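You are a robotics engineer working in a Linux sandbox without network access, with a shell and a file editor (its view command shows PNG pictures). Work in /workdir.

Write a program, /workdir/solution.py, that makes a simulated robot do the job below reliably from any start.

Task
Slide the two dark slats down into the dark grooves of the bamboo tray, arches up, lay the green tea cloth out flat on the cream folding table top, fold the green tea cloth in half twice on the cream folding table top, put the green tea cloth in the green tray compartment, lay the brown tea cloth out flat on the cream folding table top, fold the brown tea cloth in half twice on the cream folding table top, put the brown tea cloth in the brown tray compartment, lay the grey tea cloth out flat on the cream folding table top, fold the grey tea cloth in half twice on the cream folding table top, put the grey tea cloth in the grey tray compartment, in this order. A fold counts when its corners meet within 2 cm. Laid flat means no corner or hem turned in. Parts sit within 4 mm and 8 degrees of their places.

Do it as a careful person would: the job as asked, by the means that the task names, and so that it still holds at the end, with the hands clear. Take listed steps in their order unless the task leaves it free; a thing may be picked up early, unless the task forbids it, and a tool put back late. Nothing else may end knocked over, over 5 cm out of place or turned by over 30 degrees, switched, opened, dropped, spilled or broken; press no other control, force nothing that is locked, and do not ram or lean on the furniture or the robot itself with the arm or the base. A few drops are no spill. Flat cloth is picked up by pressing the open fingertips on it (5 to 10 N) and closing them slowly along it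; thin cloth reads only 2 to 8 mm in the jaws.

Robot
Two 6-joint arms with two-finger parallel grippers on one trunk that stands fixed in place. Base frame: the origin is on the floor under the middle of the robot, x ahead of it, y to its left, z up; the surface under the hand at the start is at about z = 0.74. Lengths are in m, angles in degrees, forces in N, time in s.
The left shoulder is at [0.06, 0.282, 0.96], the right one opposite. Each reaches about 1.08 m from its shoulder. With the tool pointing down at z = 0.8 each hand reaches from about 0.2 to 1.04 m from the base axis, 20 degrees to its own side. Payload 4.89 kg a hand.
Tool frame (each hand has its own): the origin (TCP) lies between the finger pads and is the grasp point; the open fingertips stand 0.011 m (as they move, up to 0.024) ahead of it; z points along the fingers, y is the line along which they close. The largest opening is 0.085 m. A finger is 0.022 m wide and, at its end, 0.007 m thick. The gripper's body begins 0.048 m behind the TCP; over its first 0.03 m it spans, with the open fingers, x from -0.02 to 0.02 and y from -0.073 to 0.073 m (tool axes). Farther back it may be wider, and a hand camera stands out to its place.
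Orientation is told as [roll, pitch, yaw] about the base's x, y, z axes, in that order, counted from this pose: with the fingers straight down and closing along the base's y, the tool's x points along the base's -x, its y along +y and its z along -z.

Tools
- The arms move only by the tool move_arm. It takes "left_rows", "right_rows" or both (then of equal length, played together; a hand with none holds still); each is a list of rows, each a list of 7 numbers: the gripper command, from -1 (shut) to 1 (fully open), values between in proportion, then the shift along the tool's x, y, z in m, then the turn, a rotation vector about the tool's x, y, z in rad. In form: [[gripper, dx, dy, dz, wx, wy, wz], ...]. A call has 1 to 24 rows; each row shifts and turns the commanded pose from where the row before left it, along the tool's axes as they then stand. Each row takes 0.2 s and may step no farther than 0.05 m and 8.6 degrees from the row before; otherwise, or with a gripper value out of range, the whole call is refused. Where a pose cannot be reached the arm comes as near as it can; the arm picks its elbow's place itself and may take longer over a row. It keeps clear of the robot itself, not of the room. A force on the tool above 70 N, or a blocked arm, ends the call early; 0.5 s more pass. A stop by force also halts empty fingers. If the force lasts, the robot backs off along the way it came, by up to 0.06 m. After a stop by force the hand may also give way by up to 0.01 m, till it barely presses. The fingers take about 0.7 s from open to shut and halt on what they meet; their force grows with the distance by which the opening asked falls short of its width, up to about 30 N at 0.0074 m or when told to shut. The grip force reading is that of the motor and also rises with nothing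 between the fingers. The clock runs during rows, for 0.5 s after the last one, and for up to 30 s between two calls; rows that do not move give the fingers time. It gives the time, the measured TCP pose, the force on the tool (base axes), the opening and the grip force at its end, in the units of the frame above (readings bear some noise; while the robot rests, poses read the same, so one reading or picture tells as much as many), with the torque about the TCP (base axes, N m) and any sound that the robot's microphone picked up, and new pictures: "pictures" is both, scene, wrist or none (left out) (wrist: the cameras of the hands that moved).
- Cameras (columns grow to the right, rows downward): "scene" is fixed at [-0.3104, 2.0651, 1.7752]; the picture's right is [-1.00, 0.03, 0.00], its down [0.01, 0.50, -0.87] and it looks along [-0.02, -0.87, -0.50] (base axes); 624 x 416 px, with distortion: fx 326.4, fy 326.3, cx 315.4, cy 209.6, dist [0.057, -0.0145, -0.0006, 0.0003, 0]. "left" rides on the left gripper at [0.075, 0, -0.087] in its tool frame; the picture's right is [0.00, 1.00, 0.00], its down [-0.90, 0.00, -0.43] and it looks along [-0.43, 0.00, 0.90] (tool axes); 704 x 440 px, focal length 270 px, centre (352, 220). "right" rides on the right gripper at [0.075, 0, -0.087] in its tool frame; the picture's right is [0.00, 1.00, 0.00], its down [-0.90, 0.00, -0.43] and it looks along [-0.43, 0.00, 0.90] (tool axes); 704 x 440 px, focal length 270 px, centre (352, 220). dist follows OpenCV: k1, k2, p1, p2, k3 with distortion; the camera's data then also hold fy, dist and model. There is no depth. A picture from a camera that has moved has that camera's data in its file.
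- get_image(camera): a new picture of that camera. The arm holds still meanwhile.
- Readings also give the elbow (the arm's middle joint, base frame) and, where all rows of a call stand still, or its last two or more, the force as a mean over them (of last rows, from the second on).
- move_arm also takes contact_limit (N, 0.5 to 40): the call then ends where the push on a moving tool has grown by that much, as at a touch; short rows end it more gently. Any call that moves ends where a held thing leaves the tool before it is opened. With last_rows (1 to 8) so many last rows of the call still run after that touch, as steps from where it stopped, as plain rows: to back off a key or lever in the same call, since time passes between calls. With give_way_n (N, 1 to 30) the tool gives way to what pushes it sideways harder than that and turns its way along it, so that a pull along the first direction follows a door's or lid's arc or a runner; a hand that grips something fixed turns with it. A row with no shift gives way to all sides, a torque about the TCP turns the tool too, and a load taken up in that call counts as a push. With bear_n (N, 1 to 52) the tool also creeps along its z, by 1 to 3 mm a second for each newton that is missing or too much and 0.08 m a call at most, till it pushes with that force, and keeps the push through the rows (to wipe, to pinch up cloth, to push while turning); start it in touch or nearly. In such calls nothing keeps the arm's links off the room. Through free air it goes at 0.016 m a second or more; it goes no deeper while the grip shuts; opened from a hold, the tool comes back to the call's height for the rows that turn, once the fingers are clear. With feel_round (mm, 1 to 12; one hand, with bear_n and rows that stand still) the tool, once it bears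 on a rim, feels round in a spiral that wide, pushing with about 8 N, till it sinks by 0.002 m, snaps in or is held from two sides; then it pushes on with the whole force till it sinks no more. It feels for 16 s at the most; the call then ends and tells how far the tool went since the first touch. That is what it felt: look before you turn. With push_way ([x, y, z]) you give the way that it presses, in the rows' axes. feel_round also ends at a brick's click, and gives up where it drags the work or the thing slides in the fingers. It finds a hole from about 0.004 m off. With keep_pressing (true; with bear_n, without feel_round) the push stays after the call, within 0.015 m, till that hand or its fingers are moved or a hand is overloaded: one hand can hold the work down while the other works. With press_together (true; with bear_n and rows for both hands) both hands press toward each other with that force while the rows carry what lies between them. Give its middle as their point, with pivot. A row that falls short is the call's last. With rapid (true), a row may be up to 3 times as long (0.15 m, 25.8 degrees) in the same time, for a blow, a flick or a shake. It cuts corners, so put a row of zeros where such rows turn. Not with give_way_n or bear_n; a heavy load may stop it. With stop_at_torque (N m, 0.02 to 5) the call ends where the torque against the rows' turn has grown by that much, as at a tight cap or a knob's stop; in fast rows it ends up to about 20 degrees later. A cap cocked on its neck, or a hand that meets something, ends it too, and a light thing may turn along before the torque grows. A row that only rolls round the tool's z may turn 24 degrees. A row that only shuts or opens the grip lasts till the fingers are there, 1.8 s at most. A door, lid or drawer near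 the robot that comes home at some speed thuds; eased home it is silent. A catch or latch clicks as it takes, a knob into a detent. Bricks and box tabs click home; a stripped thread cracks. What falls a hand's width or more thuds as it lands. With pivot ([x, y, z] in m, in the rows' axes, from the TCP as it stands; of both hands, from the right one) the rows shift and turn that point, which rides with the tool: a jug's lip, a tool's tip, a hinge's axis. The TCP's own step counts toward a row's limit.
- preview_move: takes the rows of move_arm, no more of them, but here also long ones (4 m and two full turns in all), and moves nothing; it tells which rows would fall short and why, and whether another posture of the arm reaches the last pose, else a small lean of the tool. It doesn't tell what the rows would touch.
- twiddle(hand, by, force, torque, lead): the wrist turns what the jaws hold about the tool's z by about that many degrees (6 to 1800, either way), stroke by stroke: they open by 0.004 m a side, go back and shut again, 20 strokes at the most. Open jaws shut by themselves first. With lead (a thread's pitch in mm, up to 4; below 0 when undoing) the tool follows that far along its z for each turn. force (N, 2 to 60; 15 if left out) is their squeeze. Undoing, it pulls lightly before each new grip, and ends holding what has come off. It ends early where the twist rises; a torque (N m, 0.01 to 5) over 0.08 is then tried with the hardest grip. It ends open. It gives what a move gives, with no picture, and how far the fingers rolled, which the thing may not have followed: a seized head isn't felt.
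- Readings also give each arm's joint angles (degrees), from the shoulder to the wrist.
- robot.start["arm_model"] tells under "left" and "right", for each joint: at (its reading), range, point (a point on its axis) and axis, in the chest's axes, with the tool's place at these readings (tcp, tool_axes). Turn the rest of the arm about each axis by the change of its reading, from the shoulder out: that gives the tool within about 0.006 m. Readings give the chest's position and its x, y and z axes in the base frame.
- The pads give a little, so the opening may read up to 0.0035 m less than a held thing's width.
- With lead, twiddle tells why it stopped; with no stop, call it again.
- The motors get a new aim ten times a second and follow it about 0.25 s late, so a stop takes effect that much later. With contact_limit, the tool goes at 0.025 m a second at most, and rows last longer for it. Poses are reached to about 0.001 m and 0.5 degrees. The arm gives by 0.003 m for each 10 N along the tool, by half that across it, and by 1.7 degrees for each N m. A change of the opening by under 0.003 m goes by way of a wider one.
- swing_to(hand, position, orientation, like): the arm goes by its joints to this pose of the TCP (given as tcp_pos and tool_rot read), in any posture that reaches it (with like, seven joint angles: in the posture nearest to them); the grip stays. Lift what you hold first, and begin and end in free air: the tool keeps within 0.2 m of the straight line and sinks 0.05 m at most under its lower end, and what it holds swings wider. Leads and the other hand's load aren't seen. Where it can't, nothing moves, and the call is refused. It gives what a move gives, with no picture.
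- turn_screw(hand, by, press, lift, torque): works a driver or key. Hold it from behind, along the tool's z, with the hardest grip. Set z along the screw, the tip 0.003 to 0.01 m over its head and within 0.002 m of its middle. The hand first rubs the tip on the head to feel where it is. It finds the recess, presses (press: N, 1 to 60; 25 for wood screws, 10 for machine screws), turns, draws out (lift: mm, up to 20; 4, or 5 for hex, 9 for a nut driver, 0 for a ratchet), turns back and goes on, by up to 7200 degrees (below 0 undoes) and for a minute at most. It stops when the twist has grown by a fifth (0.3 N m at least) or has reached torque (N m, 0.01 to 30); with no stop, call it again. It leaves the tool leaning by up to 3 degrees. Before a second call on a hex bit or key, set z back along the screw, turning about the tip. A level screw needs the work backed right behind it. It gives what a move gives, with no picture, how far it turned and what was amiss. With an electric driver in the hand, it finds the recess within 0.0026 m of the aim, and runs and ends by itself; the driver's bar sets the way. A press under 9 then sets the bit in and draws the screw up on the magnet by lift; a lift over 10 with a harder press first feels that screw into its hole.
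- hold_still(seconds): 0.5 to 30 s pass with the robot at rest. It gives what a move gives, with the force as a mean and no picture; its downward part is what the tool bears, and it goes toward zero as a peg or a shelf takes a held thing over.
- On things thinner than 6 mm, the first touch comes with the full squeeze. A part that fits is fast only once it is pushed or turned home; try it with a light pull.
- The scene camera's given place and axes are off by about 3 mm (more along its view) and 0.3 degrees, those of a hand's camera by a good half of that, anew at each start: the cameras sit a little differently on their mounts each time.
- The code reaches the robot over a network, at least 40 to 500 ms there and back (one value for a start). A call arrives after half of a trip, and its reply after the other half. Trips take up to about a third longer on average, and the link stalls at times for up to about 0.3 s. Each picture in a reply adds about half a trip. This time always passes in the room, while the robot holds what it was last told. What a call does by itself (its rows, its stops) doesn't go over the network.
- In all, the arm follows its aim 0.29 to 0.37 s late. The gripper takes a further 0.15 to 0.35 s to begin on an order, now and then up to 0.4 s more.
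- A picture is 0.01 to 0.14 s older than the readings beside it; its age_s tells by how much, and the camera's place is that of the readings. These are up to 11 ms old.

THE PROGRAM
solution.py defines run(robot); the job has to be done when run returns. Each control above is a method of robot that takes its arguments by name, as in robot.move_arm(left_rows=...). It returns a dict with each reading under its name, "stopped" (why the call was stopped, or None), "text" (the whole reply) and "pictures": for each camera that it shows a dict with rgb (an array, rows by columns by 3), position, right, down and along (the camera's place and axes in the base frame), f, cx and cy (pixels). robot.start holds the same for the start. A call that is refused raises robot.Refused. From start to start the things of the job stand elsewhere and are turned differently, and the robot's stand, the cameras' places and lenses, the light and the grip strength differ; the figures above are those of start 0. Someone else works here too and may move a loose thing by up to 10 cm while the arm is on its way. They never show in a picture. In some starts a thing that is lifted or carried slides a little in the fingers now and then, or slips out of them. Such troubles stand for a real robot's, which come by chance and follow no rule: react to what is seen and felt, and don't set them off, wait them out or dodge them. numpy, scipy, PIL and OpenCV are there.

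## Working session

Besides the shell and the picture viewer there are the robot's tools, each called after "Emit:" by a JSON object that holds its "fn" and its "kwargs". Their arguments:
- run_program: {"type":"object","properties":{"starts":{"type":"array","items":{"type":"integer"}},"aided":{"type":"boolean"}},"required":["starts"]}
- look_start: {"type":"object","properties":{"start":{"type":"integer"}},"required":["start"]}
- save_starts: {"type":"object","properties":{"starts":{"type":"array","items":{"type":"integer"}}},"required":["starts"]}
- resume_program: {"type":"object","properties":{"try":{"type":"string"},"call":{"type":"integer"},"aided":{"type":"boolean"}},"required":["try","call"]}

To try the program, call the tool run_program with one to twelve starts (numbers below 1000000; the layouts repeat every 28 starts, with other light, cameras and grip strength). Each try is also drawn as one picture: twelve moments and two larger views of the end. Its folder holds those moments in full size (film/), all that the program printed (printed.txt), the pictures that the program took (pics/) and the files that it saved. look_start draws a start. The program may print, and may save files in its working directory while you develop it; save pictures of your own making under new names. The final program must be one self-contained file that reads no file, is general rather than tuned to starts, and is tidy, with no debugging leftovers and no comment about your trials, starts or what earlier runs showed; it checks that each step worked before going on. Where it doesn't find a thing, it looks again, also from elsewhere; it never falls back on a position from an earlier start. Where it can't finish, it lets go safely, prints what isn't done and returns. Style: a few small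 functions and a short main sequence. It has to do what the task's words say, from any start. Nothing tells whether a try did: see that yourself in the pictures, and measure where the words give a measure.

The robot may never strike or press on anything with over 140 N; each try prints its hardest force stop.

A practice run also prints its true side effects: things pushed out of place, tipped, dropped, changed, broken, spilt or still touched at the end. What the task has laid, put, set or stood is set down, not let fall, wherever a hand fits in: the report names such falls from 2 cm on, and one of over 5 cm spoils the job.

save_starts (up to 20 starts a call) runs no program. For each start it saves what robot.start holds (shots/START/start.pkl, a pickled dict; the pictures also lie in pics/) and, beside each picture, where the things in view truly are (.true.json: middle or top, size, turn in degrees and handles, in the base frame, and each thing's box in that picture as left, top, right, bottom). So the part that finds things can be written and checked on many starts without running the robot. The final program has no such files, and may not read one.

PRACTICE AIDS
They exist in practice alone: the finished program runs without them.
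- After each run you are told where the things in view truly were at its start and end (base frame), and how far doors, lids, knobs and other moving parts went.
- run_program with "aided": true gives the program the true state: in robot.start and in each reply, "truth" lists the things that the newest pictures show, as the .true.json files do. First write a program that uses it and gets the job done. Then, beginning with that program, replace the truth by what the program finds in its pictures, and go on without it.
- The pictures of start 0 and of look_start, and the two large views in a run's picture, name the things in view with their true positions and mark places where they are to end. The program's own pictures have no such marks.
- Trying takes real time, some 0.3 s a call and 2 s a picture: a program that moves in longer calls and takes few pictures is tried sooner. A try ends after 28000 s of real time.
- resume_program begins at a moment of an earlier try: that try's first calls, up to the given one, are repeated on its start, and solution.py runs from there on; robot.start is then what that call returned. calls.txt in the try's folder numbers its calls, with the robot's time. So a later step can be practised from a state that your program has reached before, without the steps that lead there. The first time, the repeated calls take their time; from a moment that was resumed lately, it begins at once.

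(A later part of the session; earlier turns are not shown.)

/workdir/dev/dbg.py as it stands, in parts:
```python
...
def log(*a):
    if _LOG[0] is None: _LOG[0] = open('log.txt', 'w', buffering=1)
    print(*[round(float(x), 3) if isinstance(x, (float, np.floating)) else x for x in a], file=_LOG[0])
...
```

```bash
cd /workdir; cat dev/p1b_survey.py dev/p1c_slats.py dev/p2_scene.py
```

```text
# ---------------------------------------------------------------- the tray and the table

COLOURS = ('green', 'brown', 'grey')
TRAY = (0.182, 0.502)
FLOOR = 0.007                       # of the tray, over the table
PAD = (0.145, 0.135)                # the coloured patch in a compartment
PITCH = 0.165                       # from one compartment to the next
TABLE = (1.2, 0.69)
OVERHEAD = 0.26                     # slats and grooves are seen from the same height, so that the camera's errors cancel
AWAY = pose((0.6, 0.36), 0.3, -60)  # where the left hand waits while the right one surveys


def patches(plan, mask, least, speck=1):
    """The cells of each patch of the mask that has at least that area."""
    labels, count = ndimage.label(opened(mask, speck))
    return [labels == k for k in 1 + np.flatnonzero(np.bincount(labels.ravel())[1:] * plan.cell ** 2 > least)]


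def find_pads(plan):
    """The boxes of the coloured patches that are seen whole within the tray's bamboo, by colour."""
    pads = {}
    for hole in patches(plan, plan.seen & ~plan.tint('bamboo'), 0.85 * np.prod(PAD), 5):
        hue = np.median(plan.hue[hole], 0)
        points = plan.xy[blob(hole & (np.linalg.norm(plan.hue - hue, axis=2) < 0.14), 2, 2)]
        box = box_round(points, 0) if len(points) else None
        if box and np.allclose(sorted(box.size), sorted(PAD), atol=0.008):
            pads[min(COLOURS, key=lambda colour: np.linalg.norm(hue - TINTS[colour]))] = Box(points.mean(0), box.angle, PAD)
    return pads


def tray_angle(a, b):
    """The bearing across the tray, given two points along it, such that its second axis points to the robot."""
    return bearing((a - b) * np.sign(np.linalg.norm(b) - np.linalg.norm(a))) - 90


def find_tray(arms, scene):
    """Finds the tray, first roughly by its bamboo and then from above, and the order of its compartments."""
    pic = arms.picture('right')
    plan = Plan(pic, hidden(pic, arms, 'right'), arms.aim['right'], 0.5, FLOOR, 0.002)
    for elsewhere in product((0.55, 0.72), (-0.25, -0.05, -0.45)):
        bamboo = cluster(plan.tint('bamboo'), 8)
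        xy, angle = np.array(elsewhere), 0
        if bamboo.sum() * plan.cell ** 2 > 0.006:
            box = box_round(plan.xy[bamboo], 0)
            xy, angle = box.centre, tray_angle(box.centre, box.centre + 0.01 * box.axes[np.argmax(box.size)])
        plan = look(arms, 'right', xy, 0.42, angle, 0.45, FLOOR, 0.0015, {'left': AWAY})
        pads = {colour: pad.centre for colour, pad in find_pads(plan).items()}
        if len(pads) == 3:
            ends = max(combinations(pads.values(), 2), key=lambda pair: dist(*pair))
            scene.tray = Box(np.mean(ends, 0), tray_angle(*ends), TRAY)
            scene.places = {colour: PITCH * round(scene.tray.local(xy)[1] / PITCH) for colour, xy in pads.items()}
            return
    raise Trouble('the tray is not to be seen')


def sight_tray(arms, scene, along):
    """Looks straight down on the tray at that place along it, and corrects its box by the nearest empty compartments."""
    is_found = False
    for height in (OVERHEAD, 0.42, OVERHEAD, 0.5, OVERHEAD):
        tray = scene.tray
        if is_found and height > OVERHEAD:
            continue
        plan = look(arms, 'right', tray.place(0, along), height, tray.angle, 0.75 * height, FLOOR)
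        pads = sorted(((scene.places[colour], pad) for colour, pad in find_pads(plan).items()),
                      key=lambda pair: abs(pair[0] - along))[:2]
        if pads:
            middles = [pad.centre for _, pad in pads]
            angle = tray_angle(*middles) if len(pads) > 1 else tray.angle + wrap(pads[0][1].angle - tray.angle, 90)
            scene.tray = Box(np.mean([pad.centre - place * heading(angle + 90) for place, pad in pads], 0), angle, TRAY)
            is_found = True
            log(plan.name, 'tray', len(pads), scene.tray.centre * 1000, scene.tray.angle)  #dbg
        if is_found and height == OVERHEAD and dist(scene.tray.place(0, along), tray.place(0, along)) < 0.008:
            return plan
    raise Trouble("the tray's compartments are not to be seen")


def find_table(arms, scene):
    """Finds the table's front edge, to the left of the tray."""
    tray = scene.tray
    for along in (0.4, 0.5, 0.3):
        plan = look(arms, 'left', tray.place(along, 0.2), 0.46, tray.angle - 180, 0.5, 0., 0.002)
        top = blob(plan.seen & (plan.dark < 0.7), 4, 3)
        lines = tray.place(*np.meshgrid(along + np.linspace(-0.15, 0.25, 40), np.arange(0.65, 0.1, -0.002), indexing='ij'))
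        edge = lines[np.arange(40), np.argmax(plan.at(top * 1., lines) > 0.5, 1)]
        dx, dy, *point = cv2.fitLine(np.float32(edge * 1000), cv2.DIST_L1, 0, 0.01, 0.001).ravel()
        line = Box(np.array(point) / 1000, tray.angle + wrap(bearing((dx, dy)) - tray.angle, 180), (2, 0.008))
        if np.sum(line.holds(edge) & (plan.at(plan.seen * 1., edge + 0.015 * tray.axes[1]) > 0.5)) > 20:
            end = line.local(tray.centre)[0] - TRAY[0] / 2 - 0.02
            scene.table = Box(line.place(end + TABLE[0] / 2, -TABLE[1] / 2 - 0.003), line.angle, TABLE)
            return
    raise Trouble("the table's edge is not to be seen")


# ---------------------------------------------------------------- the slats

SLAT = (0.168, 0.042)               # its length and its height
SLAT_GRIP = 0.027                   # the height at which a standing slat is gripped
SLAT_GAP = 0.018
SEATED = 0.0365                     # the hand is lower than this once the slat in it is down in its grooves


def reddish(plan):
    return plan.seen & (cv2.GaussianBlur(plan.hue @ np.float32([1, 0.5]), (0, 0), 0.6) > 0.09)


def slat_cells(plan, tray):
    """The cells that show a slat: what is red outside the basket, or on the tray's brown patch less red than that."""
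    mm, patch, floor = round(0.001 / plan.cell), Box(tray.centre, tray.angle, PAD), plan.lowered(FLOOR)
    outer, inner = patch.holds(floor, 0.004), patch.holds(floor, -0.005) & plan.seen
    red = opened(reddish(plan) & ~outer & ~hull(cluster(plan.tint('blue'), 50 * mm, 2 * mm)), mm)
    redness = cv2.GaussianBlur(plan.hue.sum(2), (0, 0), mm)
    wood = blob(inner & (redness < np.median(redness[inner]) - 0.05), 2 * mm, mm) if inner.any() else inner
    return red | outer & hull(wood | red & patch.holds(floor, 0.007))


def find_slats(plan, tray, beyond):
    """Boxes round the slats that are this far along the tray or more; a lying one's second axis points to its arch."""
    boxes = []
    for cells in patches(plan, slat_cells(plan, tray) & (tray.local(plan.xy)[..., 1] > beyond), 0.0005):
        points = plan.xy[cells]
        frame = Box((0, 0), tray.angle + wrap(bearing(np.linalg.eigh(np.cov(points.T))[1][:, 1]) - tray.angle, 180), (0, 0))
        low, high = np.percentile(frame.local(points), (0.2, 99.8), 0)
        box = Box(frame.place(*(low + high) / 2), frame.angle, high - low)
        if abs(box.size[0] - SLAT[0]) < 0.025 and box.size[1] < 0.09 and plan.seen[grown(cells, 3)].all():
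            foot = box.local(points[np.abs(box.local(points)[:, 0]) > 0.06])[:, 1].mean()
            boxes.append(Box(box.centre, wrap(box.angle + 180), box.size) if box.size[1] > 0.025 and foot > 0 else box)
    return boxes


def sight_slat(arms, scene, beyond, passed):
    """Finds the loose slat nearest to the tray's middle, bar so many passed over, and looks at it from straight above."""
    tray = scene.tray
    for place in ((0, 0.2), (0, 0.31), (0, 0), (0.15, 0.31), (0.2, 0), (0, 0.4)):
        plan = look(arms, 'right', tray.place(*place), 0.38, tray.angle, 0.42, 0.022)
        slats = sorted(find_slats(plan, tray, beyond), key=lambda box: dist(box.centre, tray.centre))
        slats = slats[passed % len(slats):][:1] if slats else []
        for _ in range(4):
            if not slats:
                break
            xy, yaw = slats[0].centre, tray.angle + wrap(slats[0].angle - tray.angle, 180)
            plan = look(arms, 'right', xy, OVERHEAD, yaw, 0.16, 0.025, 0.0005)
            slats = sorted(find_slats(plan, tray, beyond), key=lambda box: dist(box.centre, xy))
            log(plan.name, 'slat', [(tray.local(slat.centre) * 1000, round(slat.angle), slat.size * 1000) for slat in slats[:1]])  #dbg
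            if slats and dist(slats[0].centre, xy) < 0.005:
                return slats[0]
    raise Trouble('no slat is to be seen')


def has_slat(arms):
    return 0.003 < arms.width('right') < 0.008


def take_slat(arms, slat):
    """Grips the standing slat by its arch and draws it up; False if it isn't there any more."""
    grip = pose(slat.centre, SLAT_GRIP, slat.angle)
    arms.travel({'right': grip}, {'right': SLAT_GAP})
    arms.settle('right', raised(grip, 0.036))
    if arms.move({'right': [grip]}, step=0.005, contact_limit=5):
        arms.grip(['right'], 0)
        if has_slat(arms):
            arms.move({'right': [raised(grip, 0.02)]}, step=0.01)
            arms.move({'right': [raised(grip, 0.055)]}, step=0.025)
    return has_slat(arms)


def camera_skew(arms):
    """How far to the side of the fingers the camera shows the slat that they hold."""
    here, pic = arms.where('right'), arms.picture('right')
    keep('held', pic=pic)  #dbg
    hand = Box(here, here[3], (0, 0))
    covered = np.zeros(pic['rgb'].shape[:2], np.uint8)
    covered[235:] = 1
    plan = Plan(pic, covered, hand.place(-0.065, 0), 0.05, here[2] - TABLE_Z + 0.008, 0.0002)
    local = hand.local(plan.xy)
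    points = local[blob(reddish(plan) & (np.abs(local[..., 1]) < 0.009) & (local[..., 0] < -0.04), 3, 3)]
    log('skew', len(points), points[:, 1].mean() * 1000 if len(points) else None)  #dbg
    return points[:, 1].mean() if len(points) > 1000 else 0.


def set_slat(arms, tray, along):
    """Feels the held slat into its grooves, giving way at the end that catches, and pushes it home; True once it is."""
    height = lambda: arms.where('right')[2] - TABLE_Z
    arms.move({'right': [pose(tray.place(0, along), height(), tray.angle)]}, step=0.035)
    shift = 0.
    for _ in range(5):
        above = pose(tray.place(shift, along), 0.065, tray.angle)
        arms.settle('right', above)
        if not has_slat(arms):
            break
        arms.move({'right': [raised(above, -0.021)]}, step=0.002, contact_limit=3)
        before = np.inf
        while 0.046 < height() < before - 0.0025:
            before = height()
            spiral = [0.002 * np.sin(np.pi * k / 16) * heading(55 * k) for k in range(1, 17)]
            arms.play({'right': [shifted(arms.aim['right'], step) for step in spiral]}, bear_n=3.5)
            log('wiggled', before, height(), arms.force('right'), tray.axes @ arms.reply['right_ft_torque'][:2])  #dbg
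        if height() < 0.046:
            arms.play({'right': [arms.aim['right']] * 13}, bear_n=7)
            log('pushed', height(), arms.force('right'), tray.axes @ arms.reply['right_ft_torque'][:2])  #dbg
        if height() < SEATED:
            return has_slat(arms)
        shift += 0.002 * np.sign(tray.axes[1] @ arms.reply['right_ft_torque'][:2])
    return False


def stand_slat(arms, tray, hand, aside=0.):
    """Stands the held slat level on the tray's floor, slantwise in the nearest compartment, for a new grip."""
    above = pose(tray.place(0, PITCH) - aside * heading(tray.angle - 45), 0.085, tray.angle - 45)
    arms.move({hand: [raised(arms.aim[hand], max(0, above[2] - arms.aim[hand][2])), above]}, step=0.03)
    arms.move({hand: [raised(above, -0.075)]}, step=0.004, contact_limit=3)
    for force in (12, 1):
        arms.play({hand: [arms.aim[hand]] * 8}, bear_n=force)
    arms.grip([hand], SLAT_GAP)
    arms.move({hand: [raised(arms.aim[hand], 0.05)]}, step=0.02)


def raise_slat(arms, tray, slat):
    """Picks a lying slat up by its edges and turns its arch up, for the left hand to stand it; False if it isn't gripped."""
    above = pose(slat.centre, 0.045, slat.angle)
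    offered = pose(tray.place(0.06, PITCH), 0.26, tray.angle - 90, 90 * tray.axes[0])
    taken = pose(tray.place(0.056, PITCH + 0.05), 0.257, tray.angle - 90)
    back = pose(tray.place(0.02, -0.15), 0.22, offered[3])
    arms.travel({'right': above}, {'right': SLAT[1] + 0.01})
    arms.move({'right': [above]})
    arms.move({'right': [raised(above, -0.055)]}, step=0.004, contact_limit=3)
    arms.move({'right': [raised(arms.aim['right'], 0.002)]})
    arms.grip(['right'], SLAT[1] - 0.008)
    if arms.width('right') < SLAT[1] - 0.004:
        return False
    if arms.move({'right': [raised(above, 0.03), pose(offered, 0.26, offered[3]), offered]}) and arms.settle('right', offered):
        arms.travel({'left': raised(taken, 0.06)}, {'left': 0.025})
        arms.settle('left', taken)
        arms.grip(['left'], 0)
        arms.grip(['right'], SLAT[1] + 0.014)
        arms.move({'left': [shifted(taken, step @ tray.axes) for step in np.array([(0.04, 0), (0.04, 0.12)])]})
        if arms.move({'right': [back]}):
            stand_slat(arms, tray, 'left', 0.05)
        arms.travel({'left': AWAY})
    return True


def make_room(arms, tray):
    """Draws the tray back a little with the fingertips, away from a slat that has fallen against its end."""
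    start = pose(tray.place(0, 0.03), FLOOR + 0.004, tray.angle)
    arms.travel({'right': start}, {'right': 0.})
    arms.move({'right': [raised(start, 0.02), start]}, step=0.03)
    arms.play({'right': [shifted(start, -way * tray.axes[1]) for way in np.linspace(-0.01, 0.025, 15).clip(0)]}, bear_n=12)


def nudge_slat(arms, tray, slat):
    """Draws a lying slat away from what it lies against, with the fingertips on its face."""
    way = unit(tray.place(0, PITCH * np.clip(round(tray.local(slat.centre)[1] / PITCH), -1, 1)) - slat.centre)
    way = slat.axes[1] * np.sign(way @ slat.axes[1])
    above = pose(slat.centre + (slat.size[1] - SLAT[1] + 0.004) / 2 * way, 0.055, slat.angle)
    arms.travel({'right': above}, {'right': 0.})
    arms.move({'right': [above]})
    arms.move({'right': [raised(above, -0.055)]}, step=0.004, contact_limit=2)
    arms.play({'right': [shifted(arms.aim['right'], step * way) for step in np.linspace(-0.004, 0.012, 9).clip(0)]}, bear_n=3)


def seat_slats(arms, scene):
    """Slides a slat down into each pair of grooves, the farther one first."""
    skew, has_room = None, False
    for along, beyond in ((-PITCH / 2, -1), (PITCH / 2, -0.06)):
        is_down, passed = False, 0
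        for _ in range(12):
            plan, tray = sight_tray(arms, scene, along), scene.tray
            if is_down and plan.at(reddish(plan) * 1., tray.place(np.linspace(-0.07, 0.07, 20), along)).mean() > 0.8:
                log('SEATED', arms.reply['time_s'])  #dbg
                break
            slat, is_down = sight_slat(arms, scene, beyond, passed), False
            if not has_room and -0.005 < tray.local(slat.centre)[1] - TRAY[1] / 2 < slat.size[1] / 2 + 0.011:
                make_room(arms, tray)
                has_room = True
            elif slat.size[1] > 0.025:
                if slat.size[1] > 0.052 or not raise_slat(arms, tray, slat):
                    nudge_slat(arms, tray, slat)
                    passed += 1
            elif take_slat(arms, slat):
                skew = camera_skew(arms) if skew is None else skew
                is_down = set_slat(arms, tray, along - skew)
                if has_slat(arms) and not is_down:
                    stand_slat(arms, tray, 'right')
            arms.grip(['right'], max(SLAT_GAP, arms.width('right') + 0.01))
        else:
            raise Trouble('a slat does not go into its grooves')


# ---------------------------------------------------------------- the basket

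BASKET = (0.155, 0.52)
RIM = 0.035                         # its height


def plan_work(scene):
    """Picks the place to fold at, where both hands reach, and the basket's two places: on it and aside."""
    table, tray = scene.table, scene.tray
    wall, front = table.local(tray.centre)[0] + tray.size[0] / 2, table.size[1] / 2
    scene.spot = Box(table.place(wall + 0.06 + SIDE / 2, front - 0.07 - SIDE / 2), table.angle, (SIDE, SIDE))
    scene.near, scene.aside = (Box(table.place(wall + gap + BASKET[0] / 2, front - 0.02 - BASKET[1] / 2), table.angle, BASKET)
                               for gap in (0.055, 0.44))
    scene.shelf = Box(table.place(wall - 0.1, 0), table.angle, (0.2, table.size[1]))
    scene.park = {'left': pose(scene.spot.place(0.2, 0.17), 0.22, table.angle - 180),
                  'right': pose(scene.spot.place(-0.3, -0.08), 0.13, table.angle)}


def find_basket(arms, scene, xy):
    """Looks at the basket from above, and again from over its middle if it lies elsewhere."""
    for _ in range(4):
        plan = look(arms, 'left', xy, 0.46, scene.table.angle - 180, 0.36, RIM, 0.0015,
                    {'right': scene.park['right']} if arms.gap['right'] else None)
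        blue = cluster(plan.tint('blue') & scene.table.holds(plan.xy, 0.03), 40)
        if blue.any():
            basket = box_round(plan.xy[blue], scene.table.angle)
            log(plan.name, 'basket', scene.table.local(basket.centre), basket.angle, basket.size)  #dbg
            if np.allclose(basket.size, BASKET, atol=0.02) and dist(basket.centre, xy) < 0.06:
                scene.basket = basket
                return plan
            xy = basket.centre
    raise Trouble('the basket is not to be seen')


def slide_basket(arms, scene, goal, side, along):
    """Takes the basket by its left (1) or right (-1) wall and slides it over the table to that box."""
    there = lambda: dist(scene.basket.centre, goal.centre) < 0.02 and abs(scene.basket.angle - goal.angle) < 4
    if arms.gap['right']:
        arms.travel({'right': scene.park['right']})
    for _ in range(4):
        if not there():
            grips = [pose(box.place(side * (BASKET[0] / 2 - 0.002), along), RIM - 0.016, box.angle - 90)
                     for box in (scene.basket, goal)]
            arms.travel({'left': grips[0]}, {'left': 0.02})
            if arms.move({'left': [raised(grips[0], 0.03), grips[0]]}, step=0.03):
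                arms.grip(['left'], 0)
                if holding(arms, ['left']):
                    arms.move({'left': grips[1:]}, step=0.025, turn=2)
                    scene.basket = goal
                arms.grip(['left'], 0.02)
        plan = find_basket(arms, scene, scene.basket.centre)
        if there():
            return plan
    raise Trouble('the basket cannot be slid')


def corner_pose(scene, tip):
    """The right hand's pose for pinching up that corner inside the basket, or None."""
    basket = scene.basket
    inward = np.sign(basket.axes @ heading(tip.inward))
    place = basket.local(tip.xy) + inward * (0.014, 0.024)
    if abs(place[1]) < BASKET[1] / 2 - 0.045:
        xy = basket.place(np.clip(place[0], -0.052, 0.052), place[1])
        return next((p for p in (raised(tilted(xy, basket.angle, tilt), 0.004) for tilt in range(0, 20, 3))
                     if reaches('right', p)), None)


def take_from_basket(arms, scene):
    """Pinches up the cloth by its plainest corner; gives the bearing from that corner into the cloth, or None."""
    whole = slide_basket(arms, scene, scene.near, -1, 0.13)
    cells = heap_cells(scene, whole)
    if not cells.any():
        return None
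    xy = whole.xy[cells].mean(0)
    close = look(arms, 'right', xy, 0.3, scene.basket.angle, 0.2, 0.005, others={'left': scene.park['left']})
    cloths = [Cloth(plan, heap_cells(scene, plan)) for plan in (close, Plan(whole.pic, whole.covered, xy, 0.2, 0.005))]
    tips = [tip for cloth in cloths if cloth.outline is not None for tip in cloth.sharp_points()]
    for tip in sorted(tips, key=lambda tip: 0.1 * scene.misses * RANDOM.normal() - tip.score):
        goal = corner_pose(scene, tip)
        if goal is not None:
            draw(close.name, cloths[0], [goal], tips); log(close.name, 'fetch', scene.colour, tip.score, scene.basket.local(tip.xy))  #dbg
            return tip.inward if pinch(arms, {'right': goal}, gap=0.03) else None


def heap_cells(scene, plan):
    cells = blob(plan.tint(scene.colour) & scene.basket.holds(plan.xy, -0.004), round(0.008 / plan.cell), 2)
    return cells & (cells.sum() * plan.cell ** 2 > 0.003)


def take_stray(arms, scene):
    """Looks over the tray and the table for the cloth and pinches it up where no wall is near; False if it isn't seen."""
    tray = scene.tray
    for place in ((0.05, scene.places[scene.colour]), (0.25, 0.1), (0.2, -0.15)):
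        plan = look(arms, 'right', tray.place(*place), 0.4, tray.angle, 0.35, FLOOR, others={'left': scene.park['left']})
        local, patch = tray.local(plan.xy), Box(tray.place(0, scene.places[scene.colour]), tray.angle, PAD)
        cells = plan.dyed(scene.colour) & plan.tint(scene.colour) & scene.table.holds(plan.xy, -0.004)
        cells &= ~patch.holds(plan.xy, 0.004) | grown(stripes(plan) & patch.holds(plan.xy, -0.006), 25)
        depth = ndimage.distance_transform_edt(blob(cells, 5, 4))
        free = ~tray.holds(plan.xy, 0.028) | (np.abs(local[..., 0]) < 0.055) & (np.abs(wrap(local[..., 1], PITCH)) < 0.05)
        free &= ~scene.basket.holds(plan.xy, 0.028) & (np.linalg.norm(plan.xy - SHOULDER['right'][:2], axis=2) < 0.95)
        if (depth * free).max() > 12:
            xy = plan.xy.reshape(-1, 2)[np.argmax(depth * free)]
            goal = in_reach('right', pose(xy, 0.004 + FLOOR * tray.holds(xy), bearing(xy - SHOULDER['right'][:2])))
            log(plan.name, 'stray', tray.local(xy))  #dbg
            pinch(arms, {'right': goal})
            return True
    return False


def fetch(arms, scene):
    """Lifts the cloth out of the basket, or from where it has got to, and draws it out on the cleared table."""
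    for scene.misses in range(6):
        is_new, scene.is_new = scene.is_new, False
        if is_new or heap_cells(scene, find_basket(arms, scene, scene.basket.centre)).any():
            inward = take_from_basket(arms, scene)
        else:
            slide_basket(arms, scene, scene.aside, -1, 0.13)
            inward = None
            if not take_stray(arms, scene):
                return []
        if holding(arms, ['right']) and not arms.gap['right']:
            path = hang(arms, scene, 'right', inward)
            if holding(arms, ['right']):
                slide_basket(arms, scene, scene.aside, -1, 0.13)
                return drag(arms, 'right', path)
    raise Trouble(f'the {scene.colour} cloth cannot be picked up')
```

```bash
cd /workdir; cat brief.py lst.py zoom.py pk.py lib.py
```

```text
import sys,re
run=sys.argv[1]
for s in sys.argv[2:]:
    out=[]
    for l in open(f'runs/{run}_start{s}/log.txt'):
        l=l.strip()
        if not l or l[0]=='#' or l.startswith(('flat?','basket','heap','sense','Mon','Tue')): continue
        m=re.match(r'k(\d+)_left area (.*)',l)
        if m: out.append(f'|k{int(m[1])} {float(m[2]):.2f}'); continue
        if l.startswith('pair'):
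            t=re.findall(r'\(([\d.]+), (\d+)\)',l); out.append('P'+'/'.join(f'{float(a):.1f}' for a,b in t)+('+' if l.endswith(' 1.0') else '-')); continue
        if l.startswith('pinch'):
            out.append('w'+'/'.join(re.findall(r': ([-\d.]+)',l))); continue
        if l.startswith('span'): out.append('s'+l[5:]); continue
        out.append(l)
    print('==',s,' '.join(out))
import re,glob,sys
def events(run):
    "list of dicts with flat, strip, square, side, tray picture names"
    out=[]
    for d in sorted(glob.glob(f'/workdir/runs/{run}_start*')):
        last=None; cur=None
        for l in open(d+'/log.txt'):
            m=re.match(r'(k\d+)_left area',l); n=d.split('/')[-1]
            if m: last=f'{n}/{m[1]}'
            if l.startswith('FLAT'): cur={'flat':last}; out.append(cur)
            if l.startswith('rect?') and cur is not None: cur['square' if 'strip' in cur else 'strip']=last
            m=re.match(r'(k\d+)_side',l)
            if m: cur['side']=f'{n}/{m[1]}'
            m=re.match(r'(k\d+)_right intray',l)
            if m: cur['tray']=f'{n}/{m[1]}'
    return out
if __name__=='__main__':
    E=events(sys.argv[1]); a,b=int(sys.argv[2]),int(sys.argv[3])
    print(' '.join(e[k] for e in E[a:b] for k in sys.argv[4:] if k in e))
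#!/usr/bin/env python3
# zoom.py out cols half px run_start/kNNN ... : table-aligned close maps
import os,sys,glob,pickle,numpy as np,cv2
sys.path.insert(0,'/workdir')
def project(pic, points):
    rel = points - pic['position']; depth = np.maximum(rel @ pic['along'], 1e-3)
    return np.stack([pic['cx'] + pic['f'] * (rel @ pic['right']) / depth, pic['cy'] + pic['f'] * (rel @ pic['down']) / depth], -1) - 0.5
out,cols,half,n=sys.argv[1],int(sys.argv[2]),float(sys.argv[3]),int(sys.argv[4]); ims=[]
for f in sys.argv[5:]:
  for g0 in sorted(glob.glob(f'runs/{f}*.pkl')):
    d=pickle.load(open(g0,'rb')); pic=d['pic']; ax=np.array([[1,1],[-1,1]])/2**.5
    g=np.stack(np.meshgrid(np.linspace(-half,half,n),np.linspace(half,-half,n)),-1)
    c0=np.array(d['xy'] if 'xy' in d else d['args'][0])[:2]
    if os.path.exists(g0[:-4]+'.scene'):
        import off; cl=off.load(g0)[0]
        if cl.outline is not None: c0=off.S.box_round(cl.outline,45).centre
    xy=c0+g@ax
    im=cv2.remap(pic['rgb'],project(pic,np.dstack([xy,np.full(xy.shape[:2],0.742+d.get('h',0))])).astype(np.float32),None,cv2.INTER_CUBIC)[...,::-1].astype(float)
    im=np.clip(im*215/np.percentile(im,90),0,255).astype(np.uint8).copy()
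    for k in np.arange(0,n,0.02*n/2/half): cv2.line(im,(int(k),n-7),(int(k),n),(0,0,255))
    cv2.putText(im,g0[5:-4].replace('_start',' s'),(3,14),0,0.5,(0,255,255),1); ims.append(im)
while len(ims)%cols: ims.append(ims[0]*0)
cv2.imwrite(out,np.vstack([np.hstack(ims[i:i+cols]) for i in range(0,len(ims),cols)]))
import sys,glob,pickle,numpy as np
from PIL import Image,ImageDraw
cols,w=int(sys.argv[1]),int(sys.argv[2]); h=w*440//704
fs=[f for a in sys.argv[3:] for f in sorted(glob.glob(f'/workdir/runs/{a}*.pkl'))]
W=Image.new('RGB',(cols*w,(len(fs)+cols-1)//cols*h))
for i,f in enumerate(fs):
    a=pickle.load(open(f,'rb'))['pic']['rgb'].astype(float); a=np.clip(a*215/np.percentile(a,97),0,255).astype(np.uint8)
    im=Image.fromarray(a).resize((w,h),Image.LANCZOS); ImageDraw.Draw(im).text((2,2),f[14:-4],fill=(255,255,0)); W.paste(im,(i%cols*w,i//cols*h))
W.save('/workdir/v/a.jpg',quality=88)
import glob,pickle,time,sys,os,json
src=''.join(open(f).read() for f in sorted(glob.glob('/workdir/dev/p[0-9]*.py')))
src='\n'.join(l for l in src.split('\n') if '#dbg' not in l)
exec(compile(src,'src','exec'))
np.set_printoptions(precision=3, suppress=True, linewidth=200)
def load(f,**kw):
    d=pickle.load(open(f,'rb')); cov=np.unpackbits(d['cov']).reshape(440,704)
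    xy,half,level,cell=d['args']; a=dict(centre=xy,half=half,height=level,cell=cell); a.update(kw)
    p=Plan(d['pic'],cov,**a); p.pic=d['pic']; return p
class Scene: pass
if os.path.exists('/workdir/v/a.jpg'): os.remove('/workdir/v/a.jpg')
def montage(ims,cols,size=None):
    ims=[cv2.resize(np.float32(i),size) if size else i for i in ims]
    while len(ims)%cols: ims.append(ims[0]*0)
    cv2.imwrite('/workdir/v/a.jpg',np.clip(np.vstack([np.hstack(ims[k:k+cols]) for k in range(0,len(ims),cols)])[...,::-1],0,255).astype(np.uint8))
```

```bash
cd /workdir; cat > summ2.py <<'E'
import sys,re,glob
run=sys.argv[1]
for d in sorted(glob.glob(f'runs/{run}_start*')):
    out=[]; lifts=0
    for l in open(d+'/log.txt'):
        l=l.strip()
        m=re.match(r'k(\d+)_left area',l)
        if m: last=m[1]
        if l.startswith(('pair','single')): lifts+=1
        if l.startswith('VARIANT'): out.append('\n   '+l)
        if l.startswith('FLAT'): out.append(f'[{lifts}] FLAT@{float(l.split()[1]):.0f}'); lifts=0
        if l.startswith('rect?'):
            t=re.findall(r'\[([^\]]*)\]',l); out.append('k'+last+' '+'x'.join(v.rstrip('.') for v in t[0].split())+' '+l.split()[-1])
        if l.startswith(('PLACED','END','SLATFAIL','SEATED')): out.append(l[:40])
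        if 'intray' in l: out.append('tray '+l.split()[3])
        if l.startswith('FOLDED'): out.append(l.split()[1][0]+l.split()[2][0]+';')
        if 'stray' in l: out.append('stray')
    print('==',d[-3:],' '.join(out), f'[{lifts}]')
E
python3 summ2.py 020
```

```text
== 225 SLATFAIL 
   VARIANT 0 0.035 [2] FLAT@432 k049 257x127 0.921 k051 130x134 0.914 TT; tray 0.841 PLACED 530.2 
   VARIANT 1 0.035 [2] FLAT@672 k062 259x127 0.896 k064 159x132 0.873 TF; END Cap() [2]
== 226 SEATED 122.8 SLATFAIL 
   VARIANT 1 0.035 END Cap() [8]
== 227 SEATED 122.7 SEATED 161.8 
   VARIANT 2 0.035 [2] FLAT@287 k030 251x130 0.903 k032 130x128 0.912 TT; tray 0.516 stray [9] FLAT@724 k054 255x126 0.91 k057 156x128 0.834 TF; END Cap() [0]
== 228 SEATED 122.8 SEATED 314.3 
   VARIANT 0 0.05 [4] FLAT@544 k049 253x128 0.894 k051 151x141 0.763 TF; END Cap() [6]
== 229 
   VARIANT 1 0.05 [2] FLAT@161 k013 255x126 0.927 k015 136x132 0.909 TT; k018 138x132 0.883 tray 0.828 PLACED 289.7 
   VARIANT 2 0.05 [2] FLAT@439 k028 259x131 0.879 k030 159x130 0.833 TF; END Cap() [9]
== 230 
   VARIANT 2 0.05 [2] FLAT@148 k014 251x127 0.914 k017 165x135 0.764 TF; [6] FLAT@426 k028 255x132 0.924 k030 134x131 0.922 TT; tray 0.814 PLACED 519.0 
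   VARIANT 0 0.05 [2] FLAT@646 k041 252x124 0.906 k043 134x137 0.836 TT; tray 0.878 PLACED 734.9 
   VARIANT 1 0.05 [0]
== 231 
   VARIANT 0 0.035 [7] FLAT@303 k018 256x136 0.912 k020 183x150 0.7 TF; [6] FLAT@571 k031 253x131 0.883 k033 136x225 0.706 TF; END Cap() [5]
== 232 
   VARIANT 1 0.035 [3] FLAT@208 k013 254x136 0.911 k015 133x140 0.907 TT; tray 0.591 stray [7] FLAT@618 k033 256x130 0.903 k036 130x133 0.868 TT; tray 0.868 PLACED 735.4 
   VARIANT 2 0.035 
   VARIANT 0 0.035 [0]
== 233 
   VARIANT 2 0.035 [3] FLAT@168 k014 254x128 0.914 k016 122x134 0.918 TT; tray 0.861 PLACED 259.9 
   VARIANT 0 0.035 [2] FLAT@387 k028 263x129 0.864 k030 163x138 0.815 TF; [10] FLAT@774 k047 255x123 0.926 k049 132x129 0.926 TT; tray 0.844 PLACED 859.5 
   VARIANT 1 0.035 [0]
== 234 
   VARIANT 0 0.05 [2] FLAT@151 k011 254x139 0.917 k013 139x141 0.891 TT; tray 0.84 PLACED 254.2 
   VARIANT 1 0.05 [6] FLAT@544 k028 259x134 0.885 k030 149x142 0.833 TT; tray 0.859 PLACED 657.4 
   VARIANT 2 0.05 END Cap() [2]
== 235 
   VARIANT 1 0.05 [4] FLAT@230 k017 256x127 0.887 k019 134x133 0.847 TT; tray 0.479 stray [4] FLAT@534 k035 257x126 0.887 k037 142x120 0.917 TT; k040 142x121 0.904 k042 145x121 0.897 k044 145x121 0.904 END Cap() [3]
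== 236 
   VARIANT 2 0.05 [3] FLAT@206 k014 250x128 0.926 k016 130x129 0.919 TT; tray 0.831 PLACED 309.4 
   VARIANT 0 0.05 [5] FLAT@590 k033 253x125 0.934 k035 133x142 0.867 TT; tray 0.868 PLACED 691.5 
   VARIANT 1 0.05 [0]
```

```bash
cd /workdir; cat > lst.py <<'E'
import re,glob,sys
def events(run):
    "list of dicts with flat, strip, square, side, tray picture names"
    out=[]
    for d in sorted(glob.glob(f'/workdir/runs/{run}_start*')):
        last=None; cur=None; var=None; side=None
        for l in open(d+'/log.txt'):
            m=re.match(r'(k\d+)_left area',l); n=d.split('/')[-1]
            if m: last=f'{n}/{m[1]}'; side=None
            if l.startswith('VARIANT'): var=l.split()[1:]
            if l.startswith('FLAT'): cur={'flat':last,'var':var}; out.append(cur)
            m=re.match(r'(k\d+)_side',l)
            if m: side=f'{n}/{m[1]}'
            if l.startswith('rect?') and cur is not None:
                key='square' if 'strip' in cur else 'strip'
                if key not in cur:
                    cur[key]=last
                    if side: cur['side'+('2' if key=='square' else '1')]=side
            m=re.match(r'(k\d+)_right intray',l)
            if m: cur['tray']=f'{n}/{m[1]}'
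    return out
if __name__=='__main__':
    E=events(sys.argv[1]); a,b=int(sys.argv[2]),int(sys.argv[3]); keys=sys.argv[4:]
    if keys[0].startswith('v='): E=[e for e in E if e['var'][0]==keys[0][2:]]; keys=keys[1:]
    print(' '.join(e[k] for e in E[a:b] for k in keys if k in e))
E
rm -f v/a.jpg; python3 zoom.py v/a.jpg 6 0.1 320 $(python3 lst.py 020 0 24 v=0 square) $(python3 lst.py 020 0 24 v=1 square) $(python3 lst.py 020 0 24 v=2 square); for v in 0 1 2; do python3 lst.py 020 0 24 v=$v square; done
```

```text
020_start225/k051 020_start228/k051 020_start230/k043 020_start231/k020 020_start231/k033 020_start233/k030 020_start233/k049 020_start234/k013 020_start236/k035
020_start225/k064 020_start229/k015 020_start232/k015 020_start232/k036 020_start234/k030 020_start235/k019 020_start235/k037
020_start227/k032 020_start227/k057 020_start229/k030 020_start230/k017 020_start230/k030 020_start233/k016 020_start236/k016
```

View /workdir/v/a.jpg

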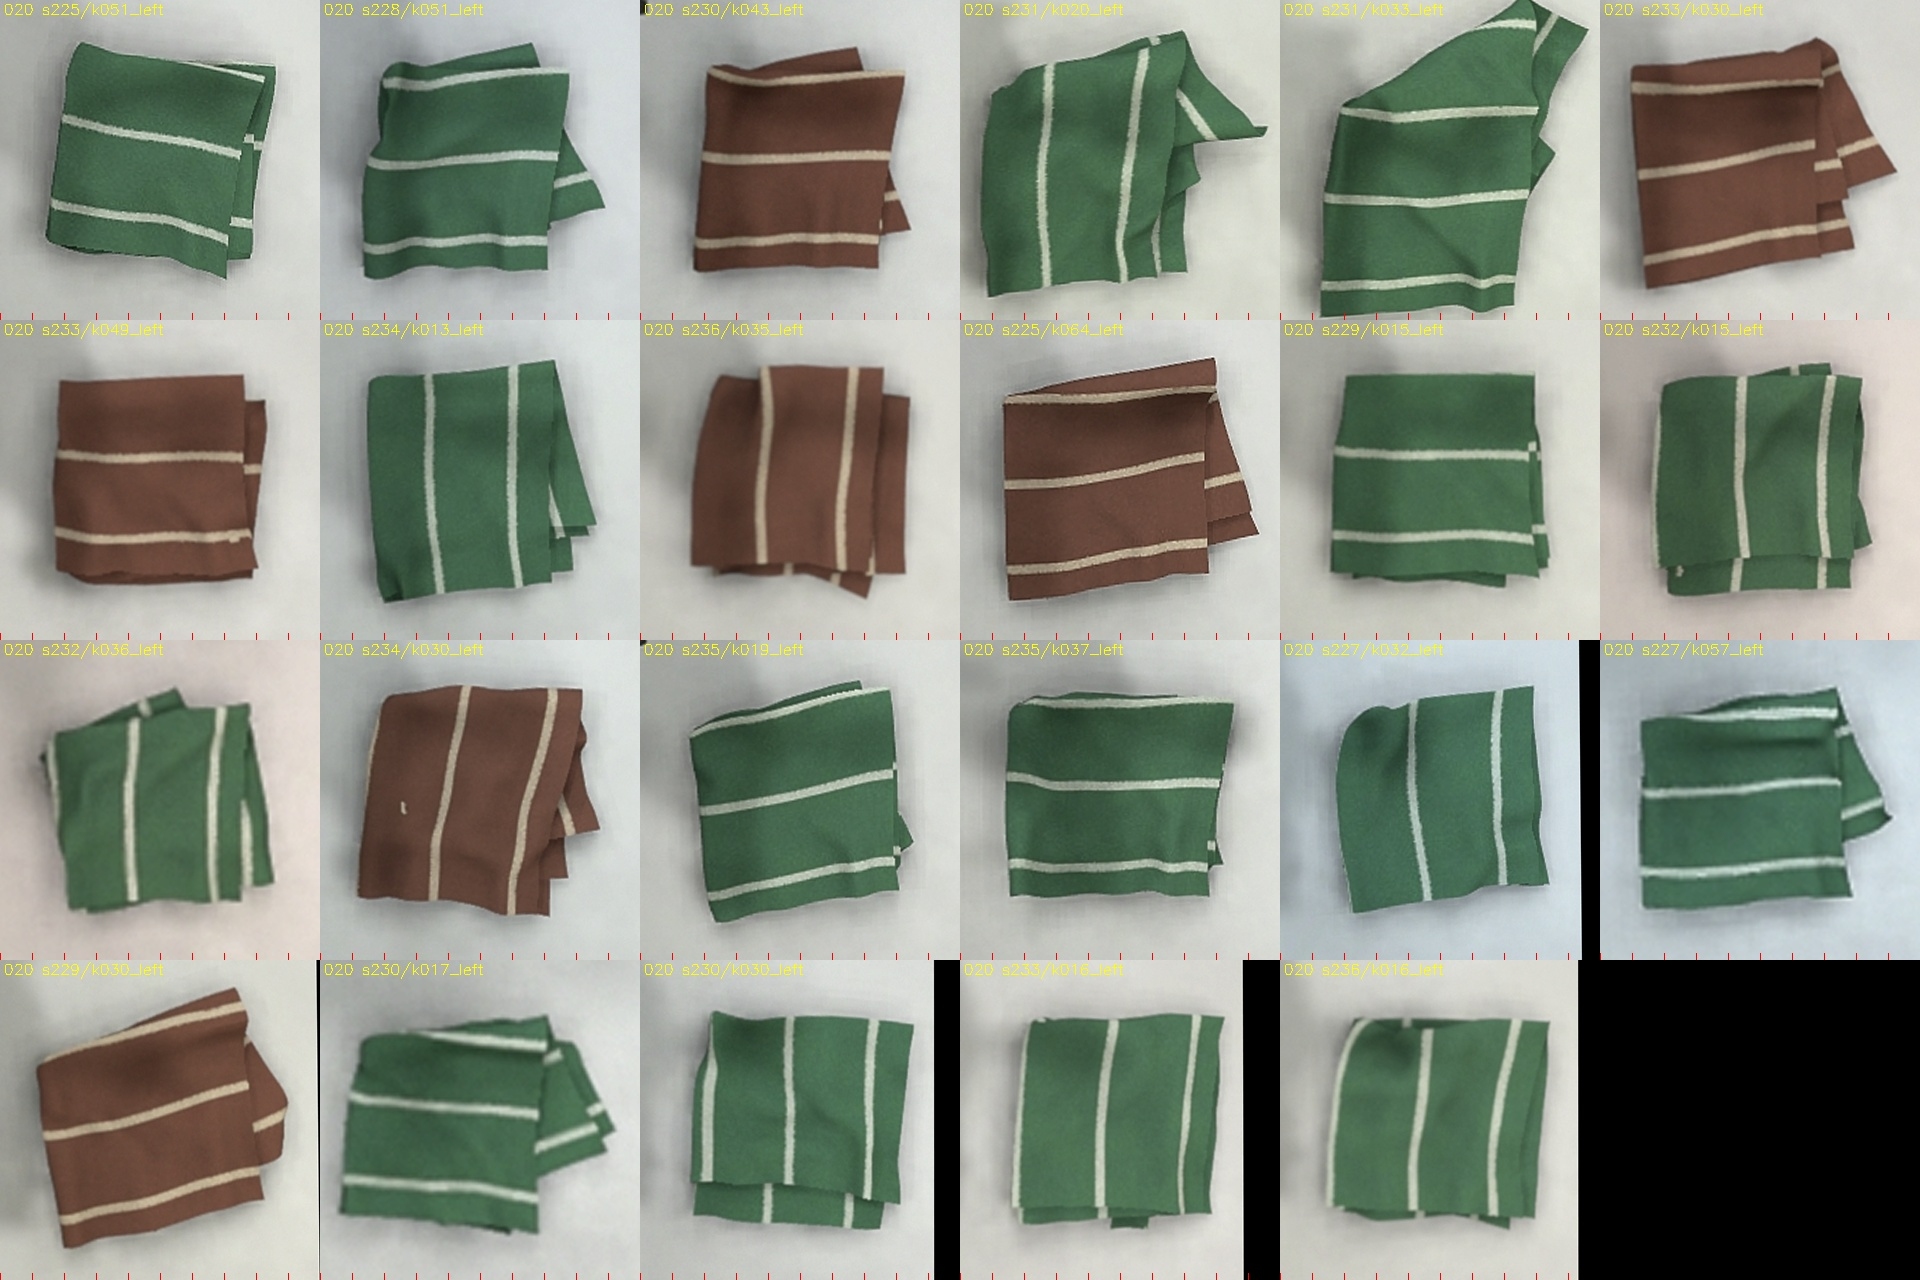

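```bash
cd /workdir; rm -f v/a.jpg; python3 zoom.py v/b.jpg 5 0.15 384 $(python3 lst.py 020 0 24 v=0 strip) $(python3 lst.py 020 0 24 v=1 strip) $(python3 lst.py 020 0 24 v=2 strip); python3 - <<E
import cv2,numpy as np
im=cv2.imread('/workdir/v/b.jpg'); rows=[im[r*384+70:r*384+314] for r in range(im.shape[0]//384)]
cv2.imwrite('/workdir/v/a.jpg',np.vstack(rows))
E
```

```text
(no output)
```

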